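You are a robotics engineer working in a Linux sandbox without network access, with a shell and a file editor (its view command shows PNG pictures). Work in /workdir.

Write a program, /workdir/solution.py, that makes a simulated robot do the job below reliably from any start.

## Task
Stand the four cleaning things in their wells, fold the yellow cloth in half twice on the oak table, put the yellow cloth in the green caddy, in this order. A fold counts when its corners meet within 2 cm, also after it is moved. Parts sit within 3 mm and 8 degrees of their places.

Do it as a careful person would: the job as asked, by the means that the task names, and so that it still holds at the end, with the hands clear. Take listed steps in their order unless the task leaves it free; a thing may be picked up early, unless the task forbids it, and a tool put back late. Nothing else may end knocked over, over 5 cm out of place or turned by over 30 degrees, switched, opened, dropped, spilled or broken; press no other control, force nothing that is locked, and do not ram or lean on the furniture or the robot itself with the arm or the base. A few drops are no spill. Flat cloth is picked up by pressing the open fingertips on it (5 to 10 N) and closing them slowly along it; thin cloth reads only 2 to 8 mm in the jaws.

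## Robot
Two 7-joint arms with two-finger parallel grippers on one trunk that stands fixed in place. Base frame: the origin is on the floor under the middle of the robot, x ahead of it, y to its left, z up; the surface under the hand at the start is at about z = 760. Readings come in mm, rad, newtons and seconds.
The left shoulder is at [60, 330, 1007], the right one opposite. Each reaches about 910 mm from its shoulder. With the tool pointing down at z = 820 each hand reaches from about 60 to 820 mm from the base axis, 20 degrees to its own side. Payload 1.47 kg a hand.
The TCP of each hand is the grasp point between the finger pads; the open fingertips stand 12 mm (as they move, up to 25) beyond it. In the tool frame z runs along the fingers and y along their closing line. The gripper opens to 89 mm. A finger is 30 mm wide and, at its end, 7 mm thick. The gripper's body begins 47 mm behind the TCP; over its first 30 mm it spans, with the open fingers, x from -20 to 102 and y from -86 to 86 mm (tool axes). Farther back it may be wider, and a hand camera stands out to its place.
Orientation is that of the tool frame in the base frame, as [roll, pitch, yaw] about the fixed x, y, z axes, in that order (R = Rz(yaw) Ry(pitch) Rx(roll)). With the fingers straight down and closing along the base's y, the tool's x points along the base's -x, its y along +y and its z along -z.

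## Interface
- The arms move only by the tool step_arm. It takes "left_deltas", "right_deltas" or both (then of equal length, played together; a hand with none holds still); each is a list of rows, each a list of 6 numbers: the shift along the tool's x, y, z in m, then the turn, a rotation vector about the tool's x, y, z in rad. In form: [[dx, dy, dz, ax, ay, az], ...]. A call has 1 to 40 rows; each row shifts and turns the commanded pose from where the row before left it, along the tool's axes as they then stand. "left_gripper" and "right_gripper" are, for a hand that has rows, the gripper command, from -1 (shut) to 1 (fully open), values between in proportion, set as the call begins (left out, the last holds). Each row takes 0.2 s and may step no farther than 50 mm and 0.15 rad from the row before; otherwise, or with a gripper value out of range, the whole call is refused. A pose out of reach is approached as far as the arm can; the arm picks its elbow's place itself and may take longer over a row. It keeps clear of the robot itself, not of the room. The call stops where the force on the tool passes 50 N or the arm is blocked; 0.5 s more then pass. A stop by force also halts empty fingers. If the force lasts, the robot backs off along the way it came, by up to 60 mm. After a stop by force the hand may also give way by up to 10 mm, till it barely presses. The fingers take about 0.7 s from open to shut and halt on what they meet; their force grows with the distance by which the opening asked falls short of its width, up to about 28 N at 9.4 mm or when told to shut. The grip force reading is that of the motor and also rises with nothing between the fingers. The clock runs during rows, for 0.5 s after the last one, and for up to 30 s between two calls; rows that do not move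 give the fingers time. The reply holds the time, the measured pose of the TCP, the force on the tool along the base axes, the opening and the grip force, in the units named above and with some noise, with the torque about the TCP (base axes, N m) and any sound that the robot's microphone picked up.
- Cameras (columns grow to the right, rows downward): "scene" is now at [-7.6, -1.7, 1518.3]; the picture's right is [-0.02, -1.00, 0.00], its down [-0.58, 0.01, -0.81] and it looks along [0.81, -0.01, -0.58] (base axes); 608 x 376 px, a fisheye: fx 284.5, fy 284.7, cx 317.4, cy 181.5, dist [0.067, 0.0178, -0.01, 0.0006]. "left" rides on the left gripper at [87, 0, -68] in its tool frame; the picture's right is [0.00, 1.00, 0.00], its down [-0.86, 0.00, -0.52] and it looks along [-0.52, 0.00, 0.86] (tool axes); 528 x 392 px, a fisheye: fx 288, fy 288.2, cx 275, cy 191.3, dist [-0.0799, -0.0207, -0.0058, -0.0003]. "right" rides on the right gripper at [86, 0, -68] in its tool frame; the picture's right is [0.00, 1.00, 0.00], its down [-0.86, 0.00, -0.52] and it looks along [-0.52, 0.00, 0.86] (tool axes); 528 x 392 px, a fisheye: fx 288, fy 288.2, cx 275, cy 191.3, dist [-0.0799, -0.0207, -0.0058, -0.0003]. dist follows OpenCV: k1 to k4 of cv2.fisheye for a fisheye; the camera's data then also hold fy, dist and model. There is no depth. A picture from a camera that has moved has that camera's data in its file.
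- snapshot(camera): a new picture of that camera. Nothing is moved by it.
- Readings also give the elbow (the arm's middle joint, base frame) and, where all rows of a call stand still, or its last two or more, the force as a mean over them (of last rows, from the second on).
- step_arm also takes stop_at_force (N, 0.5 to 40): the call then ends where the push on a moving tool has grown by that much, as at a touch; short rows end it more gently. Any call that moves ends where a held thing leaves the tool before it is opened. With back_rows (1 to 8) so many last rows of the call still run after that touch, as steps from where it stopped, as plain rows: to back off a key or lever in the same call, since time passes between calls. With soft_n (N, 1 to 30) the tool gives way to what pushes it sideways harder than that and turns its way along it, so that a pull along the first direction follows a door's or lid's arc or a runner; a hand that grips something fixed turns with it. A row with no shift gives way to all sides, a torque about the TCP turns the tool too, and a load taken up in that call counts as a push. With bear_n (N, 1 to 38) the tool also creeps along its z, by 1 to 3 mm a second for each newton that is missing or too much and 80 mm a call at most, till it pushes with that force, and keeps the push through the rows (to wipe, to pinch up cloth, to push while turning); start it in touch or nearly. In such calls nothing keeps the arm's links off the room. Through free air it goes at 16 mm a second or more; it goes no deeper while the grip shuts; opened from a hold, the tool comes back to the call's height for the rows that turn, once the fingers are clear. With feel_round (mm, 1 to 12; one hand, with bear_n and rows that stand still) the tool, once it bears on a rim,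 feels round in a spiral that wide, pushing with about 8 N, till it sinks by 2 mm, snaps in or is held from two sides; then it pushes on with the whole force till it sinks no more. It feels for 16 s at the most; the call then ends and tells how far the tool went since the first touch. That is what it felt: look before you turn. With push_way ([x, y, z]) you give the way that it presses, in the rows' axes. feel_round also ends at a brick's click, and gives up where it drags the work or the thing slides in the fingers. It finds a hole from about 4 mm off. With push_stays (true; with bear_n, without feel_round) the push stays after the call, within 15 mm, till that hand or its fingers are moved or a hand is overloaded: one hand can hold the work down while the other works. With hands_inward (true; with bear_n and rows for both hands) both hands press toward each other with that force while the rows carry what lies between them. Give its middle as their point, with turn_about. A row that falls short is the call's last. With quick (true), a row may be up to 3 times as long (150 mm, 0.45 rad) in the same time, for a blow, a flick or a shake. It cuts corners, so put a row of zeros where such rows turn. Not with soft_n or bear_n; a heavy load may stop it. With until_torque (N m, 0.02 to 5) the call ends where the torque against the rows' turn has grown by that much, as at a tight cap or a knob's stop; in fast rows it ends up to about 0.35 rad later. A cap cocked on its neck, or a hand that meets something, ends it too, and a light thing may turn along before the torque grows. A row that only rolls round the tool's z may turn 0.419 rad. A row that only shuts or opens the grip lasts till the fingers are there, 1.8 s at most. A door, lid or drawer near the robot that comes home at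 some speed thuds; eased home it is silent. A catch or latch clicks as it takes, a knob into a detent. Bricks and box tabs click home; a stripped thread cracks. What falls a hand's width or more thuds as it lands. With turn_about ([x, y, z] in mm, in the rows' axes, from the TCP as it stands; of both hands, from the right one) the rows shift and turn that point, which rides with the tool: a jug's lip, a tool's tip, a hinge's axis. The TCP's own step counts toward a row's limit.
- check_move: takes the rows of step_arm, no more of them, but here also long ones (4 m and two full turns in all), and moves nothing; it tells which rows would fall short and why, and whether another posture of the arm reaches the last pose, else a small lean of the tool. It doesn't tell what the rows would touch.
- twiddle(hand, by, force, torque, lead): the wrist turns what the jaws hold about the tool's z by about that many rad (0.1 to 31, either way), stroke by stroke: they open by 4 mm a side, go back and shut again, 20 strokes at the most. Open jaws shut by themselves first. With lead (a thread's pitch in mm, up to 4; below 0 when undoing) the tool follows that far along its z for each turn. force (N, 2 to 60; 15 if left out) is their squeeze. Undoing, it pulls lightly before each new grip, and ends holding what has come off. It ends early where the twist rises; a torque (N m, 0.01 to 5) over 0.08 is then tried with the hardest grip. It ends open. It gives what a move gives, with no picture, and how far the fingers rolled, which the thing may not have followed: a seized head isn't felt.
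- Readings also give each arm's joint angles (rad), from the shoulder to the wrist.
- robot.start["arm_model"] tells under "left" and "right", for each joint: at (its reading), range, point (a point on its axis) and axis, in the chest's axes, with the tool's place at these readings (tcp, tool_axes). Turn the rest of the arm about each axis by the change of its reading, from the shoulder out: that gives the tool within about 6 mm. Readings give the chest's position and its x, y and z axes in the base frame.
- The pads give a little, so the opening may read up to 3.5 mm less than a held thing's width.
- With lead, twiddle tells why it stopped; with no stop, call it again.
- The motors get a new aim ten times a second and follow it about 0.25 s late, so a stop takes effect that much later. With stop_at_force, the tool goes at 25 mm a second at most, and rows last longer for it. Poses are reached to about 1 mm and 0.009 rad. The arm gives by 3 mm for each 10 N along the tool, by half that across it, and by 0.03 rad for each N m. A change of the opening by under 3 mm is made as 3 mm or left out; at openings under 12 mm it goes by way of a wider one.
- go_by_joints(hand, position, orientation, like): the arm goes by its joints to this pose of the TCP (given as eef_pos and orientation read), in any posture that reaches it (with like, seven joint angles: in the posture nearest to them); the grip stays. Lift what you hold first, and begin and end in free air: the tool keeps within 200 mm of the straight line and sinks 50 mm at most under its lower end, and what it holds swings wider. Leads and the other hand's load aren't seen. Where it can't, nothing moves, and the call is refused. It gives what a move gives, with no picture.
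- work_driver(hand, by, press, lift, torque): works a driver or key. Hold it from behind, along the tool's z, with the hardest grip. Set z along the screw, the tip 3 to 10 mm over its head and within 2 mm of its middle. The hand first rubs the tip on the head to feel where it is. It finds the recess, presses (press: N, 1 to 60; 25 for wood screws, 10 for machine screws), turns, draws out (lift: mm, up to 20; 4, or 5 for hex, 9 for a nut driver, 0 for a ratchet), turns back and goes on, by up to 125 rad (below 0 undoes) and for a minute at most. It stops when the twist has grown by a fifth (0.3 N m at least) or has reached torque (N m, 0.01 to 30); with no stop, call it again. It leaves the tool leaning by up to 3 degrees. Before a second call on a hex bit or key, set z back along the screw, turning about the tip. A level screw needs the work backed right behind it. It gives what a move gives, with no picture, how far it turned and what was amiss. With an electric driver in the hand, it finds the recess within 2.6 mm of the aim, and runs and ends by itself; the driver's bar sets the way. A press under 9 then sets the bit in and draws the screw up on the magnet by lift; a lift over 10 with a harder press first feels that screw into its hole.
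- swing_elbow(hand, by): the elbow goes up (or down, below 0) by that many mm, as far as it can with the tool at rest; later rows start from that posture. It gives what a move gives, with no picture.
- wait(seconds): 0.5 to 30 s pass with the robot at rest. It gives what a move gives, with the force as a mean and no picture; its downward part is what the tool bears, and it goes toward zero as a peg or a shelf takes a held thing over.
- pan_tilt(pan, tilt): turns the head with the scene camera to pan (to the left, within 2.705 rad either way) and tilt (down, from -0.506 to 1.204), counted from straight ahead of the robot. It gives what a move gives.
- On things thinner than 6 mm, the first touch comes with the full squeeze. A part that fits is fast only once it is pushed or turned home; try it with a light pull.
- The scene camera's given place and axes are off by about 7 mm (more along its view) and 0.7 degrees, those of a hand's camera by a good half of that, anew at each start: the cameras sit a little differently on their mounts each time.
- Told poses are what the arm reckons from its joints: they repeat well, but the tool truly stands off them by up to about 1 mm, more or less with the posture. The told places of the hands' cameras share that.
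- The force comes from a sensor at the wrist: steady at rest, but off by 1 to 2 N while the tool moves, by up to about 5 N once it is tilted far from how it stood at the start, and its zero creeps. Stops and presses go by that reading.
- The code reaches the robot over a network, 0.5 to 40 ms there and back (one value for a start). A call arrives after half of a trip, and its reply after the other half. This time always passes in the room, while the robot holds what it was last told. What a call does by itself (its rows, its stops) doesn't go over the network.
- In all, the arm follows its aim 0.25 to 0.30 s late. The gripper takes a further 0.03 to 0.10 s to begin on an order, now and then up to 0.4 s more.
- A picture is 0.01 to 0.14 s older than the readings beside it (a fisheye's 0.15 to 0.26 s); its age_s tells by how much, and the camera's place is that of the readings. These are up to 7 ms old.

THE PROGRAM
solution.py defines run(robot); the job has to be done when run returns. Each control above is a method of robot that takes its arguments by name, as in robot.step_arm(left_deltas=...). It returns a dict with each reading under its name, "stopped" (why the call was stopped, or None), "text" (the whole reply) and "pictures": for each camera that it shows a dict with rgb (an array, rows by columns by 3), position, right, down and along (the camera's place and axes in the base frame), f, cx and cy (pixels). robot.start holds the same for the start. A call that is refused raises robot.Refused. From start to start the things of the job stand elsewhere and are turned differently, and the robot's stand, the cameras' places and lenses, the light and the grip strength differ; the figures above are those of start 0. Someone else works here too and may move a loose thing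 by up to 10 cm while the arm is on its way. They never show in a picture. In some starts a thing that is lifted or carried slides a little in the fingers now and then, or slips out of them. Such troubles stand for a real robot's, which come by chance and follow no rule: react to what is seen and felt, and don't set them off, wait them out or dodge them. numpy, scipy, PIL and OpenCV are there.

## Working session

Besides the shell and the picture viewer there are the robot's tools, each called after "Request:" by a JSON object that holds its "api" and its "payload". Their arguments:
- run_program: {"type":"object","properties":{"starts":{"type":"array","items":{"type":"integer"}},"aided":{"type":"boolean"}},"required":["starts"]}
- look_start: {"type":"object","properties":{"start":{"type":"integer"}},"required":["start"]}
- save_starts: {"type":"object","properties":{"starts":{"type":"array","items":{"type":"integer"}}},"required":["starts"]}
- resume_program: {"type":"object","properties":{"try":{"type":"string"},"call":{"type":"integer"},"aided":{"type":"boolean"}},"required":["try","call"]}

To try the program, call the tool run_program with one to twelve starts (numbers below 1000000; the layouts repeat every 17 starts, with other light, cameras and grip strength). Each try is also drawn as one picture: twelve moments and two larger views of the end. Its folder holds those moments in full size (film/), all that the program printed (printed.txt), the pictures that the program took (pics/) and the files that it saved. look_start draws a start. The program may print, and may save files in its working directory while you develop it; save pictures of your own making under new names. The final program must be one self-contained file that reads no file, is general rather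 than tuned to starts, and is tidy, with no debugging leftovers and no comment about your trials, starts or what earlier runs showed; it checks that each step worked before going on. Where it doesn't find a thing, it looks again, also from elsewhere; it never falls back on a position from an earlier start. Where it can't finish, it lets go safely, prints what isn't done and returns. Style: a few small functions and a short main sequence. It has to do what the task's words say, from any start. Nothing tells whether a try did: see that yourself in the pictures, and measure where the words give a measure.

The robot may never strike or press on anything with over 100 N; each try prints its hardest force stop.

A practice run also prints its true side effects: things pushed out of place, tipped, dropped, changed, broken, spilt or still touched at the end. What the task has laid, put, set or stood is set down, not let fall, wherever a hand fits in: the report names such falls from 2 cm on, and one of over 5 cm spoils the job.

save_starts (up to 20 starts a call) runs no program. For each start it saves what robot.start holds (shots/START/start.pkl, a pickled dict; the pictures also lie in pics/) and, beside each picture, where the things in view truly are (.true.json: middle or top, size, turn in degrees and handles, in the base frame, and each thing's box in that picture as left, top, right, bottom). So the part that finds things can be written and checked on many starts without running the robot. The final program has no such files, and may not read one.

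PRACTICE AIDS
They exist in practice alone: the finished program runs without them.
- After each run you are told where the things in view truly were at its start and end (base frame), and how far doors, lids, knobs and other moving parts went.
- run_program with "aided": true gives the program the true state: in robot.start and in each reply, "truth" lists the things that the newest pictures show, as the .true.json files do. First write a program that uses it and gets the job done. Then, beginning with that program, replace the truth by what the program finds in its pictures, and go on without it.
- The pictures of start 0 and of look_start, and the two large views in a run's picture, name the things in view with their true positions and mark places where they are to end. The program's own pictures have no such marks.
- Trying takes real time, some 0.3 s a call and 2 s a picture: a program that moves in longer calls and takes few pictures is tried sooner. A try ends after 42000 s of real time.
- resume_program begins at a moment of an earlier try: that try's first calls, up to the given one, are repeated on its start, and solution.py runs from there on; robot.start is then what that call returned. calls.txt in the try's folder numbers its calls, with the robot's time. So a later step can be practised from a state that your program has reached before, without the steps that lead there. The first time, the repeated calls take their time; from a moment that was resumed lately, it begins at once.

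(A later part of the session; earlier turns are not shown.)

```bash
cd /workdir; ls; ls dev runs
```

```text
dev
lg.py
mont.py
pics
runs
shots
solution.py
start0
summ.py
tops.py
v
dev:
b2.py
base.py
cam.py
e1.py
e10.py
e11.py
e12.py
e13.py
e14.py
e15.py
e16.py
e17.py
e18.py
e19.py
e2.py
e3.py
e4.py
e5.py
e6.py
e7.py
e8.py
e9.py
l3.py
l4.py
l5.py
l6.py
l7.py
t1.py
wrap.py

runs:
002_start0
003_start0
004_start0
005_start0
005_start1
005_start10
005_start3
005_start4
005_start5
006_start0
006_start12
006_start6
007_start0
007_start12
007_start4
007_start6
008_start10
008_start4
008_start5
008_start6
009_start0
009_start10
009_start12
009_start4
009_start5
009_start6
010_start12
011_start0
011_start10
011_start12
011_start4
011_start5
011_start6
012_start0
012_start10
012_start12
012_start4
012_start5
012_start6
013_start10
014_start10
015_start10
016_start0
016_start10
016_start12
016_start13
016_start4
016_start5
016_start6
016_start8
017_start0
017_start1
017_start10
017_start12
017_start13
017_start15
017_start2
017_start4
017_start5
017_start6
017_start7
017_start8
018_start0
018_start1
018_start10
018_start13
018_start2
018_start5
018_start7
018_start8
019_start11
019_start13
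019_start4
019_start8
020_start0
020_start1
020_start10
020_start13
020_start2
020_start5
020_start7
020_start8
021_start12
021_start13
021_start4
022_start0
022_start11
022_start12
022_start13
022_start4
022_start7
022_start8
```

```bash
cd /workdir; cat dev/b2.py dev/cam.py dev/l7.py
```

```text
import numpy as np, cv2, pickle, time
from scipy.spatial.transform import Rotation as Rot
pi=np.pi
DOWN=np.diag([-1.,1,-1]); TABLE=760.
SH={'left':np.array([60.,330,1007]),'right':np.array([60.,-330,1007])}
LOG=open('log.txt','w')
def log(*a):
    print(*[np.round(x,2).tolist() if isinstance(x,(np.ndarray,float)) else x for x in a],file=LOG,flush=True)
def unit(v): return np.asarray(v,float)/np.linalg.norm(v)
def ang(v): return np.arctan2(v[1],v[0])
def dirn(a): return np.array([np.cos(a),np.sin(a)])
def wrap(a,lo=-pi,per=2*pi): return (a-lo)%per+lo
def P(xy,z,yaw,lean=(0,0)): return np.array([xy[0],xy[1],z,yaw,*lean],float)
def axes(q): return Rot.from_rotvec([q[5],-q[4],0]).as_matrix()@Rot.from_euler('z',q[3]).as_matrix()@DOWN
def tip(w): return float(np.interp(w,[0,18,31,44,67,89],[24.5,25.3,24.9,23.6,19.6,12.5]))
def fit_yaw(h,xy,yaw,per=2*pi):
    az=ang(np.array(xy[:2])-SH[h][:2]); return wrap(yaw,az-2*pi,per)
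class B:
    def __init__(s,robot):
        s.r=robot; s.s=robot.start; s.t0=time.time(); s.truth=robot.start.get('truth')
    def take(s,rep):
        if 'left_eef_pos' in rep: s.s=rep
        if rep.get('truth'): s.truth=rep['truth']
        return rep
    def pose(s,h):
        p=np.array(s.s[h+'_eef_pos'],float); R=Rot.from_euler('xyz',s.s[h+'_orientation']).as_matrix()
        z=R[:,2]; lean=z[:2]/(np.hypot(*z[:2])+1e-12)*np.arccos(np.clip(-z[2],-1,1))
        x=axes(P(p,0,0,lean)).T@R[:,0]
        guess=ang(p-SH[h])+s.s[h+'_joint angles'][6]*(1 if h=='left' else -1)-pi
        return P(p,p[2],wrap(-ang(x),guess-pi),lean)
    def rows(s,Q):
        return [[*map(float,axes(a).T@(b[:3]-a[:3])/1000),*map(float,Rot.from_matrix(axes(a).T@axes(b)).as_rotvec())] for a,b in zip(Q,Q[1:])]
    def move(s,step=45,width=None,**kw):
        ways={h:[s.pose(h),*np.atleast_2d(kw.pop(h))] for h in('left','right') if h in kw}
        full={h:[w[0]] for h,w in ways.items()}
        for k in range(len(next(iter(ways.values())))-1):
            n=max(1,*[int(np.ceil(max(np.linalg.norm((w[k+1]-w[k])[:3])/step,np.linalg.norm((w[k+1]-w[k])[3:])/0.135))) for w in ways.values()])
            for h,w in ways.items(): full[h]+=list(np.linspace(w[k],w[k+1],n+1)[1:])
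        rows={h:s.rows(f) for h,f in full.items()}
        for i in range(0,len(next(iter(rows.values()))),40):
            a={h+'_deltas':r[i:i+40] for h,r in rows.items()}
            if width is not None: a.update({h+'_gripper':float(np.clip(width/44.4-1,-1,1)) for h in rows})
            rep=s.take(s.r.step_arm(**a,**kw))
            if rep['stopped']:
                if 'as much as was asked' not in rep['stopped']: log('STOPPED',rep['stopped'][:200])
                break
        else:
            for h,w in ways.items():
                e=s.pose(h)-w[-1]
                if np.linalg.norm(e[:3])>6 or np.linalg.norm(e[3:])>.05: log('SHORT',h,e,rep['text'][:150] if not rep['text'].startswith('t:') else '')
        return rep
    def go(s,h,q,**kw): return s.move(**{h:q},**kw)
    def still(s,hs,n=3,width=None,**kw):
        a={h+'_deltas':[[0]*6]*n for h in hs}
        if width is not None: a.update({h+'_gripper':float(np.clip(width/44.4-1,-1,1)) for h in hs})
        return s.take(s.r.step_arm(**a,**kw))
    def snap(s,c): return Cam(s.take(s.r.snapshot(camera=c))['pictures'][c])
    def thing(s,name): return [x for x in s.truth if x['name']==name][0]
    def show(s,tag='',*hs):
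        log(tag,'t',s.s['t'],'wall',round(time.time()-s.t0),*[f"{h[0]} {s.s[h+'_eef_pos']} F{s.s[h+'_contact_force']} w{s.s[h+'_grip_width']} g{s.s[h+'_gripper_force']}" for h in hs or('left','right')])
    def oc(s,tag=''):
        c=s.thing('yellow cloth'); log('   cloth',tag,np.array(c['own_corners']).astype(int).tolist(),c['lies_open'],c['top_z']); return np.array(c['own_corners'])
    def pinch(s,h,q,w=55,f=7):
        s.go(h,P(q,TABLE+tip(w)+10,q[3],q[4:]),width=w)
        s.go(h,P(q,TABLE+tip(w)-8,q[3],q[4:]),stop_at_force=3,step=4)
        s.still([h],2,bear_n=f); s.still([h],2,bear_n=f,width=0)
        q=s.pose(h); q[2]+=10; s.take(s.r.step_arm(**{h+'_deltas':[[0,0,-.01,0,0,0]],h+'_gripper':-1.})); s.show('held',h)
def cmask(im):
    f=cv2.GaussianBlur(im,(0,0),1).astype(float)+2
    return (f[...,1]/f[...,0]>.64)&(f[...,1]/f[...,0]<1.1)&(f[...,2]/f[...,1]<.68)&(f[...,0]>30)
def bisect(cam,p,r=25):
    m=cmask(cam.ortho(p[0]-40,p[0]+40,p[1]-40,p[1]+40,761))
    I,J=np.nonzero(m); v=np.stack([40-I,40-J],1); v=v[np.linalg.norm(v,axis=1)<r].mean(0)
    return unit(v)
def wrist(h,q):
    z=axes(q)[:,2]; w=q[:3]-247*z-SH[h]; a=w@z
    return np.hypot(a,np.linalg.norm(w-a*z)-76)
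def reach(h,q,lim=620):
    q=q.copy(); out=unit(q[:2]-SH[h][:2])
    for _ in range(60):
        if wrist(h,q)<=lim: break
        q[4:]+=.02*out
    return q
def azim(h,p): return ang(np.asarray(p[:2])-SH[h][:2])
def front_edge(cam,y):
    f=cv2.GaussianBlur(cam.ortho(250,500,y-100,y+100,TABLE),(0,0),1).astype(float)+2
    m=((f[...,1]/f[...,0]<.6)&(f[...,2]/f[...,1]<.55)).mean(1)
    return 500-np.nonzero(m>.5)[0].max()
def caddy_right(b):
    t=b.thing('green caddy'); a=np.radians(t['yaw'])
    return t['centre'][1]-126*abs(np.sin(a))-96*abs(np.cos(a))
CENT=np.array([[586.0, -190.0], [640.0, -189.0], [547.0, -363.0], [502.0, -245.0], [473.0, -270.0], [547.0, -99.0], [468.0, -270.0], [598.0, -306.0], [684.0, -161.0], [632.0, -227.0], [577.0, -186.0], [594.0, -161.0], [608.0, -329.0], [590.0, -317.0], [550.0, -303.0], [579.0, -235.0], [564.0, -162.0]])
def which(b): return int(np.argmin(np.linalg.norm(CENT-b.thing('yellow cloth')['centre'][:2],axis=1)))
def look(b,c,z=1000):
    y=b.pose('right')[3]
    yaw=-.15 if y>-pi/2 else -pi
    q=P(c,z,yaw,-.4*dirn(yaw))
    b.go('right',reach('right',q)); return b.snap('right')
def pair(m,s,h,yl=-pi/2,yr=-1.5*pi,a=pi/2):
    m=np.array(m,float)
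    return dict(left=reach('left',P(m+s/2*dirn(a),TABLE+25+h,yl)),right=reach('right',P(m-s/2*dirn(a),TABLE+25+h,yr)))
def seq(*ps): return {h:[p[h] for p in ps] for h in ps[0]}
import numpy as np, cv2, json
class Cam:
    def __init__(s,d):
        s.rgb=d['rgb']; s.p=np.array(d['position'],float)
        M=np.column_stack([d['right'],d['down'],d['along']]); u,_,v=np.linalg.svd(M); s.R=u@v
        s.f=np.array([d['f'],d['fy']]); s.c=np.array([d['cx'],d['cy']]); s.k=np.array(d['dist'])
    def bend(s,t):
        q=t*t; return t*(1+q*(s.k[0]+q*(s.k[1]+q*(s.k[2]+q*s.k[3]))))
    def px(s,P):
        v=(np.asarray(P,float)-s.p)@s.R; r=np.hypot(v[...,0],v[...,1])+1e-9; t=np.arctan2(r,v[...,2])
        return v[...,:2]*(np.where(t<1.3,s.bend(t),9)/r)[...,None]*s.f+s.c
    def ray(s,uv):
        w=(np.asarray(uv,float)-s.c)/s.f; r=np.hypot(w[...,0],w[...,1])+1e-9
        T=np.linspace(0,1.3,600); t=np.interp(r,s.bend(T),T)
        return np.concatenate([w*(np.sin(t)/r)[...,None],np.cos(t)[...,None]],-1)@s.R.T
    def at(s,uv,z):
        d=s.ray(uv); return s.p+d*((z-s.p[2])/d[...,2])[...,None]
    def ortho(s,x0,x1,y0,y1,z,res=1.):
        X,Y=np.meshgrid(np.arange(x1,x0,-res),np.arange(y1,y0,-res),indexing='ij')
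        uv=s.px(np.stack([X,Y,0*X+z],-1)).astype(np.float32)
        return cv2.remap(s.rgb,uv[...,0],uv[...,1],cv2.INTER_CUBIC)
def load(f):
    d=json.load(open(f[:-4]+'.json')); d['rgb']=cv2.imread(f)[...,::-1].copy(); return Cam(d)
def grid(im,x1,y1,res,step=50):
    im=im.copy()
    for x in np.arange(np.floor(x1/step)*step,x1-im.shape[0]*res,-step):
        r=int(round((x1-x)/res)); im[r:r+1,::4]=255; cv2.putText(im,str(int(x)),(0,r),0,.4,(255,255,255))
    for y in np.arange(np.floor(y1/step)*step,y1-im.shape[1]*res,-step):
        c=int(round((y1-y)/res)); im[::4,c:c+1]=255; cv2.putText(im,str(int(y)),(c,10),0,.4,(255,255,255))
    return im
def wr(f,im): cv2.imwrite(f,np.ascontiguousarray(im[...,::-1]))
class Fail(Exception): pass
BOTH=('left','right'); YL=YR=-1.5*pi
def rot(v,a): return np.array([[np.cos(a),-np.sin(a)],[np.sin(a),np.cos(a)]])@v
def G(h,p,hh,yaw,lean=(0,0),lim=620):
    q=P(p,TABLE+hh,yaw,lean); out=unit(q[:2]-SH[h][:2])
    for _ in range(60):
        t=q.copy(); t[:3]-=24.5*axes(q)[:,2]
        if wrist(h,t)<=lim: break
        q[4:]+=.02*out
    return t
def mv(b,*ps,free=False,**kw):
    r=b.move(**seq(*ps),**kw)
    if r['stopped'] and free and 'left the tool' in r['stopped']: r=b.move(**seq(*ps),**kw)
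    if r['stopped']: raise Fail('stopped')
    err=lambda:max(np.linalg.norm((b.pose(h)-ps[-1][h])[:3]) for h in ps[-1])
    if 12<err()<60: log('RETRY',*[(b.s[h+'_contact_force'],b.s[h+'_joint angles']) for h in ps[-1]]); b.move(**seq(ps[-1]),**kw)
    if err()>12: raise Fail('short')
def rowcall(b,rows,width=None,**kw):
    a={h+'_deltas':[list(map(float,r)) for r in rows[h]] for h in rows}
    if width is not None: a.update({h+'_gripper':float(np.clip(width/44.4-1,-1,1)) for h in rows})
    return b.take(b.r.step_arm(**a,**kw))
def tq(b,h): return (axes(b.pose(h)).T@b.s[h+'_torque'])[0]
def oc(b): return np.array(b.thing('yellow cloth')['own_corners'])[:,:2]
def st(b,tag,hs=BOTH):
    c=b.thing('yellow cloth')
    log(tag,np.array(c['own_corners']).astype(int).tolist(),c['lies_open'],*[f"{h[0]}{np.round(b.s[h+'_eef_pos']).astype(int).tolist()} F{b.s[h+'_contact_force'][2]} w{b.s[h+'_grip_width']} g{b.s[h+'_gripper_force']}" for h in hs],'t',b.s['t'],'wall',round(time.time()-b.t0))
def gaps(b,tag):
    o=np.array(b.thing('yellow cloth')['own_corners']); log('==',tag,'03 12 01 23',[round(float(np.linalg.norm(o[i]-o[j]))) for i,j in((0,3),(1,2),(0,1),(2,3))],'max',round(float(np.linalg.norm(o[:,None]-o,axis=2).max())),'open',b.thing('yellow cloth')['lies_open'],'top',b.thing('yellow cloth')['top_z'],o.astype(int).tolist(),'t',b.s['t']); return o[:,:2]
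def up(b,hs,d): return {h:reach(h,b.pose(h)+[0,0,d,0,0,0],642) for h in hs}
def press(b,hs,f=8):
    t0={h:tq(b,h) for h in hs}; b.still(hs,5,bear_n=f); L=[]
    for _ in range(3):
        t={h:tq(b,h)-t0[h] for h in hs}; L.append([round(x,2) for x in t.values()])
        if max(map(abs,t.values()))<.07 and min(b.s[h+'_contact_force'][2] for h in hs)>f/2: break
        rowcall(b,{h:[[0,0,0,.07*t[h],0,0],[0]*6,[0]*6] for h in hs},bear_n=f)
    log('  level',np.array(L),[b.s[h+'_contact_force'][2] for h in hs])
def spot(h,p,yaw,w,a=0):
    ax=dirn(yaw); ax*=np.sign(ax@(p-SH[h][:2]))
    while wrist(h,G(h,p,20,yaw,a*ax,999))>640 and a<.6: a+=.02
    if a: p=p+8*ax*min(1,a/.1); log('  lean',h,a)
    return lambda hh:G(h,p,hh+15*np.sin(a)+tip(w)-24.5,yaw,a*ax,999)
def pinch(b,S,w,f=8):
    hs=list(S); mv(b,{h:reach(h,S[h](60),642) for h in hs},{h:S[h](7) for h in hs},width=w,free=True)
    press(b,hs,f); b.still(hs,2,bear_n=f,width=0); st(b,' shut',hs)
    rowcall(b,{h:[[*axes(b.pose(h)).T@[0,0,.012],0,0,0]] for h in hs})
    return {h:b.s[h+'_grip_width'] for h in hs}
def unpinch(b,hs,w,f=7,slide=None):
    b.still(hs,4,bear_n=f)
    for ww in(w/2,w):
        rowcall(b,{h:[[*(axes(b.pose(h)).T@[*slide,0]/4000 if slide is not None else [0,0,0]),0,0,0]]*2 for h in hs},width=ww,bear_n=f)
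    st(b,' opened',hs); mv(b,up(b,hs,50),free=True,step=25)
def top(b,c):
    y=b.pose('right')[3]; yaw=-.15 if y>-pi/2 else -pi
    b.go('right',reach('right',P(np.array(c[:2])+(40 if yaw>-1 else -40)*np.array([1,0]),1000,yaw,-.4*dirn(yaw))),width=0); return b.snap('right')
def edge(cam,p,d,r=60):
    s=np.arange(-r,r,.5); m=cmask(cam.ortho(p[0]-r,p[0]+r,p[1]-r,p[1]+r,762)); m=cv2.morphologyEx(m.astype(np.uint8),cv2.MORPH_OPEN,np.ones((9,9)))
    v=np.clip((r-s[:,None]*d).astype(int),0,2*r-1); k=m[v[:,0],v[:,1]]
    return p+d*s[np.nonzero(k)[0].max()]
def drag(b,p,d,goal,d2,h='right'):
    y1=-pi; y2=y1+wrap(ang(d2)-ang(d)); p=p+20*d; goal=goal+20*d2
    a=G(h,p,7,y1,lim=640); mv(b,{h:G(h,p,70,y1,lim=640)},{h:a},width=0,free=True); b.still([h],4,bear_n=3)
    q=b.pose(h); e=G(h,goal,7,y2,a[4:],lim=999); e[2]=q[2]
    b.go(h,e,step=20,bear_n=3); st(b,' dragged',[h]); mv(b,up(b,[h],50),free=True)
def two(m,s,h,a=pi/2,ll=(0,0),lr=(0,0),yl=YL):
    m=np.array(m,float); return dict(left=G('left',m+s/2*dirn(a),h,yl+a-pi/2,ll),right=G('right',m-s/2*dirn(a),h,YR+a-pi/2,lr))
def stretch(b,T,s,smax):
    F=lambda:(b.s['right_contact_force'][1]-b.s['left_contact_force'][1])/2
    f0=F(); L=[]
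    while True:
        s+=7; mv(b,T(s)); L.append(round(F()-f0,1))
        if L[-1]>.6: break
        if s>smax: raise Fail('slack')
    log('  span',s,L); return s-8
def tipxy(b,h): q=b.pose(h); return (q[:3]+24.5*axes(q)[:,2])[:2]
def park(b,xe,yl): mv(b,dict(left=reach('left',P([xe+30,yl+170],960,YL))),free=True)
def letgo(b):
    b.still(BOTH,1,width=25); mv(b,{h:reach(h,b.pose(h)+np.r_[-40*axes(b.pose(h))[:,2],0,0,0]+[0,0,30,0,0,0],642) for h in BOTH},free=True,step=25)
def outline(cam,c,r=220):
    m=cmask(cam.ortho(c[0]-r,c[0]+r,c[1]-r,c[1]+r,763)); m=cv2.morphologyEx(m.astype(np.uint8),cv2.MORPH_OPEN,np.ones((5,5)))
    k=max(cv2.findContours(m,cv2.RETR_EXTERNAL,cv2.CHAIN_APPROX_NONE)[0],key=cv2.contourArea)[:,0]
    return np.array([c[0]+r,c[1]+r])-k[:,::-1]
def side(O,p,sg):
    # direction of the outline leaving corner p; sg=+1 counterclockwise
    A=np.sum(O[:,0]*np.roll(O[:,1],-1)-O[:,1]*np.roll(O[:,0],-1)); i=np.argmin(np.linalg.norm(O-p,axis=1))
    Q=O[(i+int(sg*np.sign(A))*np.arange(8,90))%len(O)]; Q=Q[np.linalg.norm(Q-p,axis=1)<72]
    e=np.linalg.svd(Q-Q.mean(0))[2][0]; e*=np.sign(e@(Q.mean(0)-p)); return Q.mean(0)+e*((p-Q.mean(0))@e),e
XE=[435,435,435,385,335,385,385,435,485,435,435,435,435,385,385,435,435]
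Y0=[50,50,-100,0,0,50,-50,-50,50,0,0,0,-50,-100,-150,-50,0]
def hem(b,h,k,cam,W,y0):
    sg=1 if h=='left' else -1
    for d,i in((29,5),(44,5),(58,6)):
        o=oc(b); c,e=side(outline(cam,o[k]),o[k],sg); p=c+d*e+i*rot(e,sg*pi/2); yaw=y0+wrap(ang(e)-pi)
        S=spot(h,p,yaw,W); log('  hem',h,p,np.degrees(ang(e))); w=pinch(b,{h:S},W)[h]
        if 1.5<w: return tipxy(b,h),yaw
        mv(b,up(b,[h],-6)); unpinch(b,[h],W+6); W=50
    raise Fail('hem')
def spread(b,W=42):
    k=which(b); xe=XE[k]
    c=np.array(b.thing('yellow cloth')['centre']); yl=min(caddy_right(b)-(110 if k in(1,11) else 30),Y0[k]-50,-60)
    mv(b,dict(right=reach('right',P(c-[20,0,0],1000,-pi,(.4,0))),left=P([400,330],1050,YL)),width=0)
    cam=b.snap('right'); o=oc(b); log('xe',xe,'yl',yl); st(b,'heap')
    for depth in(40,60):
        o=oc(b); c=np.array(b.thing('yellow cloth')['centre']); far=np.linalg.norm(o[3]-[30,0]-SH['left'][:2])
        sh=np.array([xe+180,yl-35])-o[3]; sh[0]=min(sh[0],0)
        if far<725 or np.linalg.norm(sh)<45: break
        O=outline(cam,c); d=unit(sh); v=O-c[:2]; p=c[:2]+d*max(0,(v@d)[abs(v@rot(d,pi/2))<18].max()-depth); log('lobe',p,sh)
        mv(b,{'right':G('right',p,80,-pi)},{'right':G('right',p,20,-pi)},free=True); b.still(['right'],8,bear_n=4)
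        b.go('right',b.pose('right')+[*sh,0,0,0,0],step=20,bear_n=4); st(b,' dragged',['right']); mv(b,up(b,['right'],50),free=True)
        cam=top(b,c[:2]+sh)
    mv(b,dict(right=P(oc(b)[2]+[0,-120],900,-pi)))
    p,yaw=hem(b,'left',3,cam,W,YL); mv(b,dict(left=G('left',p,25,yaw,.5*dirn(yaw+pi))))
    mv(b,dict(right=P(oc(b)[2]+[-30,-30],900,-pi,(.2,0)))); cam=b.snap('right')
    hem(b,'right',2,cam,W,-pi/2)
    y=yl-147; H=285
    T=lambda x,s,h: dict(left=G('left',[xe+x,y+s/2],h,YL,(0,-.15*(h>20))),right=G('right',[xe+x,y-s/2],h,-pi/2,(0,.15*(h>20))))
    mv(b,up(b,BOTH,90),T(60,245,H),step=30)
    s=stretch(b,lambda s:T(60,s,H),245,315)+2; st(b,' hang')
    mv(b,*[T(x,s,h) for x,h in((-50,H),(-50,90),(60,35),(250,22))],step=35); mv(b,T(258,s,7),step=12); st(b,' laid')
    unpinch(b,BOTH,W+10,slide=[15,0])
    return xe,y,yl
```

```bash
cd /workdir; cat dev/e19.py dev/wrap.py; cat lg.py tops.py mont.py
```

```text
def fold1(b,xe,y,yl,W):
    for tr in range(2):
        park(b,xe,yl); cam=top(b,[xe+150,y]); o=gaps(b,'FLAT'); S={}; E={}
        for h,i,sg in(('left',0,-1),('right',1,1)):
            e=rot(unit(o[0]-o[1]),-pi/2); n=rot(e,sg*pi/2); p=edge(cam,o[i]+145*e,-n,40)+9*n
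            S[h]=spot(h,p,YL+ang(e),W); E[h]=e
        w=pinch(b,S,W); o2=oc(b); legs=[(o2[i]-tipxy(b,h))@e for h,i in(('left',0),('left',3),('right',1),('right',2))]; log('== legs',W,w,np.array(legs),'moved',((o2-o)@e)[[0,3,1,2]])
        if min(w.values())>1.2 and max(w.values())<8 and (tr or all(108<-l<124 for l in legs[::2])): break
        mv(b,up(b,BOTH,-6),free=True); unpinch(b,BOTH,min(W+12,88))
    else: raise Fail('fold1')
    H=160; m=np.array([xe+150,y])
    mv(b,two(m,252,H),step=25); s=stretch(b,lambda s:two(m,s,H),252,300)+3; gaps(b,'hang1')
    ye=yl-10; L=lambda dy,h:two([xe+112,ye+dy],s,h,pi,(0,-.55),(0,.1))
    mv(b,two([xe+130,ye-140],s,165,.75*pi,(0,-.3)),L(-150,160),step=30)
    mv(b,L(-125,112),L(-68,50),L(0,8),step=25); gaps(b,'laid1'); letgo(b)
    park(b,xe,yl); return top(b,[xe+110,ye-70])
def Q(p,R,near):
    z=R[:,2]; lean=z[:2]/(np.hypot(*z[:2])+1e-12)*np.arccos(np.clip(-z[2],-1,1))
    x=axes(P(p,0,0,lean)).T@R[:,0]; t=np.array(p,float)-24.5*z
    return P(t,t[2],wrap(-ang(x),near-pi),lean)

def fold2(b,cam,xe,yl,c,hz):
    o=gaps(b,'FOLD1'); h='left'; az=-.5
    N,Fc=(o[0]+o[3])/2,(o[1]+o[2])/2; e=unit(Fc-N); n=rot(e,pi/2); t0=65
    p=N+t0*n; s0=(xe-11-p[0])/e[0]; p=p+s0*e; log('depth',s0,np.degrees(ang(e)))
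    R0=axes(P(p,0,-pi/2+az,pi/2*dirn(az)))
    def F(k,z,pitch,base=p,turn=0):
        R=Rot.from_rotvec([0,0,turn]).as_matrix()@Rot.from_rotvec(pitch*np.r_[n,0]).as_matrix()@R0
        return {h:Q([*(base+k*e),TABLE+z],R,-pi/2)}
    mv(b,dict(right=P([xe+150,yl-420],1000,-pi),left=reach(h,P([xe-20,yl+60],960,-pi/2))),width=50)
    mv(b,F(-70,130,.7),F(-70,3,.12),F(0,3,.12),step=30); b.snap(h); b.still([h],1,width=0); st(b,' face',[h]); gaps(b,'gripped')
    mv(b,F(-25,35,.45),F(-45,95,1.0),F(-40,125,1.3),step=20); gaps(b,'lifted')
    mv(b,F(10,125,1.55),step=20); gaps(b,'mid')
    mv(b,dict(right=P([xe+130,yl-290],930,-pi/2,(0,.1)))); b.snap('right'); b.snap(h); b.snap('scene')
    o=oc(b); Fc=(o[1]+o[2])/2; goal=Fc+t0*n-(s0+c)*e; log('goal',goal,wrist(h,F(0,hz,1.65,goal)[h]))
    mv(b,F(-55,100,1.65,goal),F(-15,55,1.65,goal),F(0,hz,1.65,goal),step=15); gaps(b,'laid2'); b.snap('right'); b.snap(h)
    b.still([h],1,width=36); gaps(b,'opened'); mv(b,F(8,hz+45,1.55,goal),free=True,step=12); gaps(b,'free')
    mv(b,dict(left=reach('left',P([xe+30,yl+250],960,-pi))),free=True); cam=top(b,[xe+100,yl-85]); gaps(b,'FOLD2'); return cam
def transfer(b,cam,xe,yl):
    o=oc(b); O=outline(cam,o.mean(0)+[-60,60]); c=np.array(b.thing('yellow cloth')['centre'][:2]); u=unit(o.mean(0)-c); t=o[np.argmax(o@u)]; c=t-100*u
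    turn=wrap(pi-.2-ang(u),-2*pi); h='right'; yg=min(c[1]-25,yl-95); az=-.45
    goal=np.array([xe-37,yg+20])+100*dirn(-.2)
    mv(b,{h:G(h,c,70,-pi/2)},{h:G(h,c,6,-pi/2)},width=70,free=True); b.still([h],5,bear_n=4); q=b.pose(h)
    b.go(h,[P([c[0],yg],q[2],q[3]-.2),P([xe+100,yg],q[2],q[3]+turn),P(goal,q[2],q[3]+turn)],step=20,bear_n=4)
    mv(b,up(b,[h],70),free=True); b.go(h,reach(h,P([xe+20,yg-10],990,-pi,(.4,0)))); b.snap(h); o=gaps(b,'EDGE')
    h='left'; d=dirn(az); t=o.mean(0); p=t+d*(xe-10-t[0])/d[0]; yaw=YL+az
    F=lambda k,z,ln=1.4:{h:G(h,p+k*d,z,yaw,ln*d,999)}
    mv(b,dict(right=P([450,-600],1000,-pi),left=reach(h,P([xe,yl+60],980,yaw))),width=56); mv(b,F(-70,120),F(-70,3)); mv(b,F(0,3),step=20)
    b.still([h],1,width=0); st(b,' face',[h]); gaps(b,'gripped')
    mv(b,F(15,50),F(50,150,.8),{h:G(h,[xe+40,yg+110],300,yaw,(0,0),630)},step=25); gaps(b,'hang3'); b.snap(h); b.snap('scene')
    tr=[x for x in b.truth if x['name']=='green caddy' and 'top' in x][0]; c=np.array(tr['top'][:2]); a=np.radians(tr['yaw'])
    g=min((dirn(a+pi/4),dirn(a-pi/4)),key=lambda g:g[0]-.1*g[1]); yaw=YL+ang(-g)
    L=lambda k,z,t=0:{h:G(h,c+k*g,z+4,yaw,-t*g,640)}
    mv(b,L(-92,300),L(-92,180),step=30); b.snap('scene'); mv(b,L(-50,148),L(25,78,.2),L(74,8,.4),step=20); gaps(b,'laid3'); b.snap(h)
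    b.still([h],1,width=22); mv(b,L(84,25,.5),L(84,90,.4),free=True,step=15); b.go(h,reach(h,P(c-[40,0],1000,-pi,(.4,0))),width=0); b.snap(h); gaps(b,'MOVED')

def run(robot):
    b=B(robot); k=which(b); robot.pan_tilt(pan=-.1,tilt=.85); xe,y,yl=spread(b)
    cam=fold1(b,xe,y,yl,72)
    cam=fold2(b,cam,xe,yl,[8,12][k%2],[15,25][k%2]); transfer(b,cam,xe,yl)
_run=run
def run(robot):
    import traceback
    try: _run(robot)
    except Exception: log([l.strip() for l in traceback.format_exc().splitlines() if "line" in l or l[0]!=" "][-5:])
np.seterr(all='ignore'); import warnings; warnings.simplefilter('ignore')
import sys,re,glob
for f in sorted(glob.glob(f'runs/{int(sys.argv[1]):03d}_start*/log.txt')):
    print('==',f.split('/')[1]); prev=''
    for l in open(f):
        l=re.sub(r' wall \d+','',l.rstrip())
        if l.startswith('   cloth'): prev=l.split(); continue
        if l.startswith('   gaps'): l='  '+prev[1]+' '+l[24:]+' open '+prev[-2]
        if len(sys.argv)>2 and not re.search(sys.argv[2],l): continue
        print(l[:170])
import sys,glob; sys.path.insert(0,'dev')
from cam import *
# top views (right camera high above the table) of a run, one column per start: tops.py run first n res [starts]
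cols=[]; a=int(sys.argv[2]); n=int(sys.argv[3]); res=float(sys.argv[4]); only=sys.argv[5:]
for d in sorted(glob.glob(f'runs/{int(sys.argv[1]):03d}_start*')):
    if only and d.split('start')[1] not in only: continue
    ims=[]
    for f in sorted(glob.glob(d+'/pics/*right.png'))[1:]:
        c=load(f)
        if c.p[2]>1000 and c.R[2,2]<-.95:
            x,y=np.round(c.p[:2]); im=c.ortho(x-230,x+190,y-210,y+210,762,res); im=np.clip(im*150./np.percentile(im[...,0],60),0,255).astype(np.uint8)
            cv2.putText(im,d[9:]+' '+f[-13:-10],(2,12),0,.45,(255,255,255)); ims.append(im)
    ims=ims[a:][:n]
    if ims: ims+=[0*ims[0]]*(n-len(ims)); cols.append(np.vstack(ims))
wr('v/a.png',np.hstack(cols))
import sys,cv2,numpy as np
def mont(files,out,cols=3,scale=1.0):
    ims=[cv2.imread(f) for f in files]
    ims=[cv2.resize(i,None,fx=scale,fy=scale,interpolation=cv2.INTER_CUBIC if scale>1 else cv2.INTER_AREA) for i in ims]
    h=max(i.shape[0] for i in ims);w=max(i.shape[1] for i in ims)
    rows=(len(ims)+cols-1)//cols
    M=np.zeros((rows*h,cols*w,3),np.uint8)
    for k,i in enumerate(ims):
        cv2.putText(i,files[k][-34:],(3,12),0,0.4,(0,255,255),1)
        M[k//cols*h:k//cols*h+i.shape[0],k%cols*w:k%cols*w+i.shape[1]]=i
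    cv2.imwrite(out,M)
if __name__=='__main__':
    mont(sys.argv[4:],sys.argv[1],int(sys.argv[2]),float(sys.argv[3]))
```

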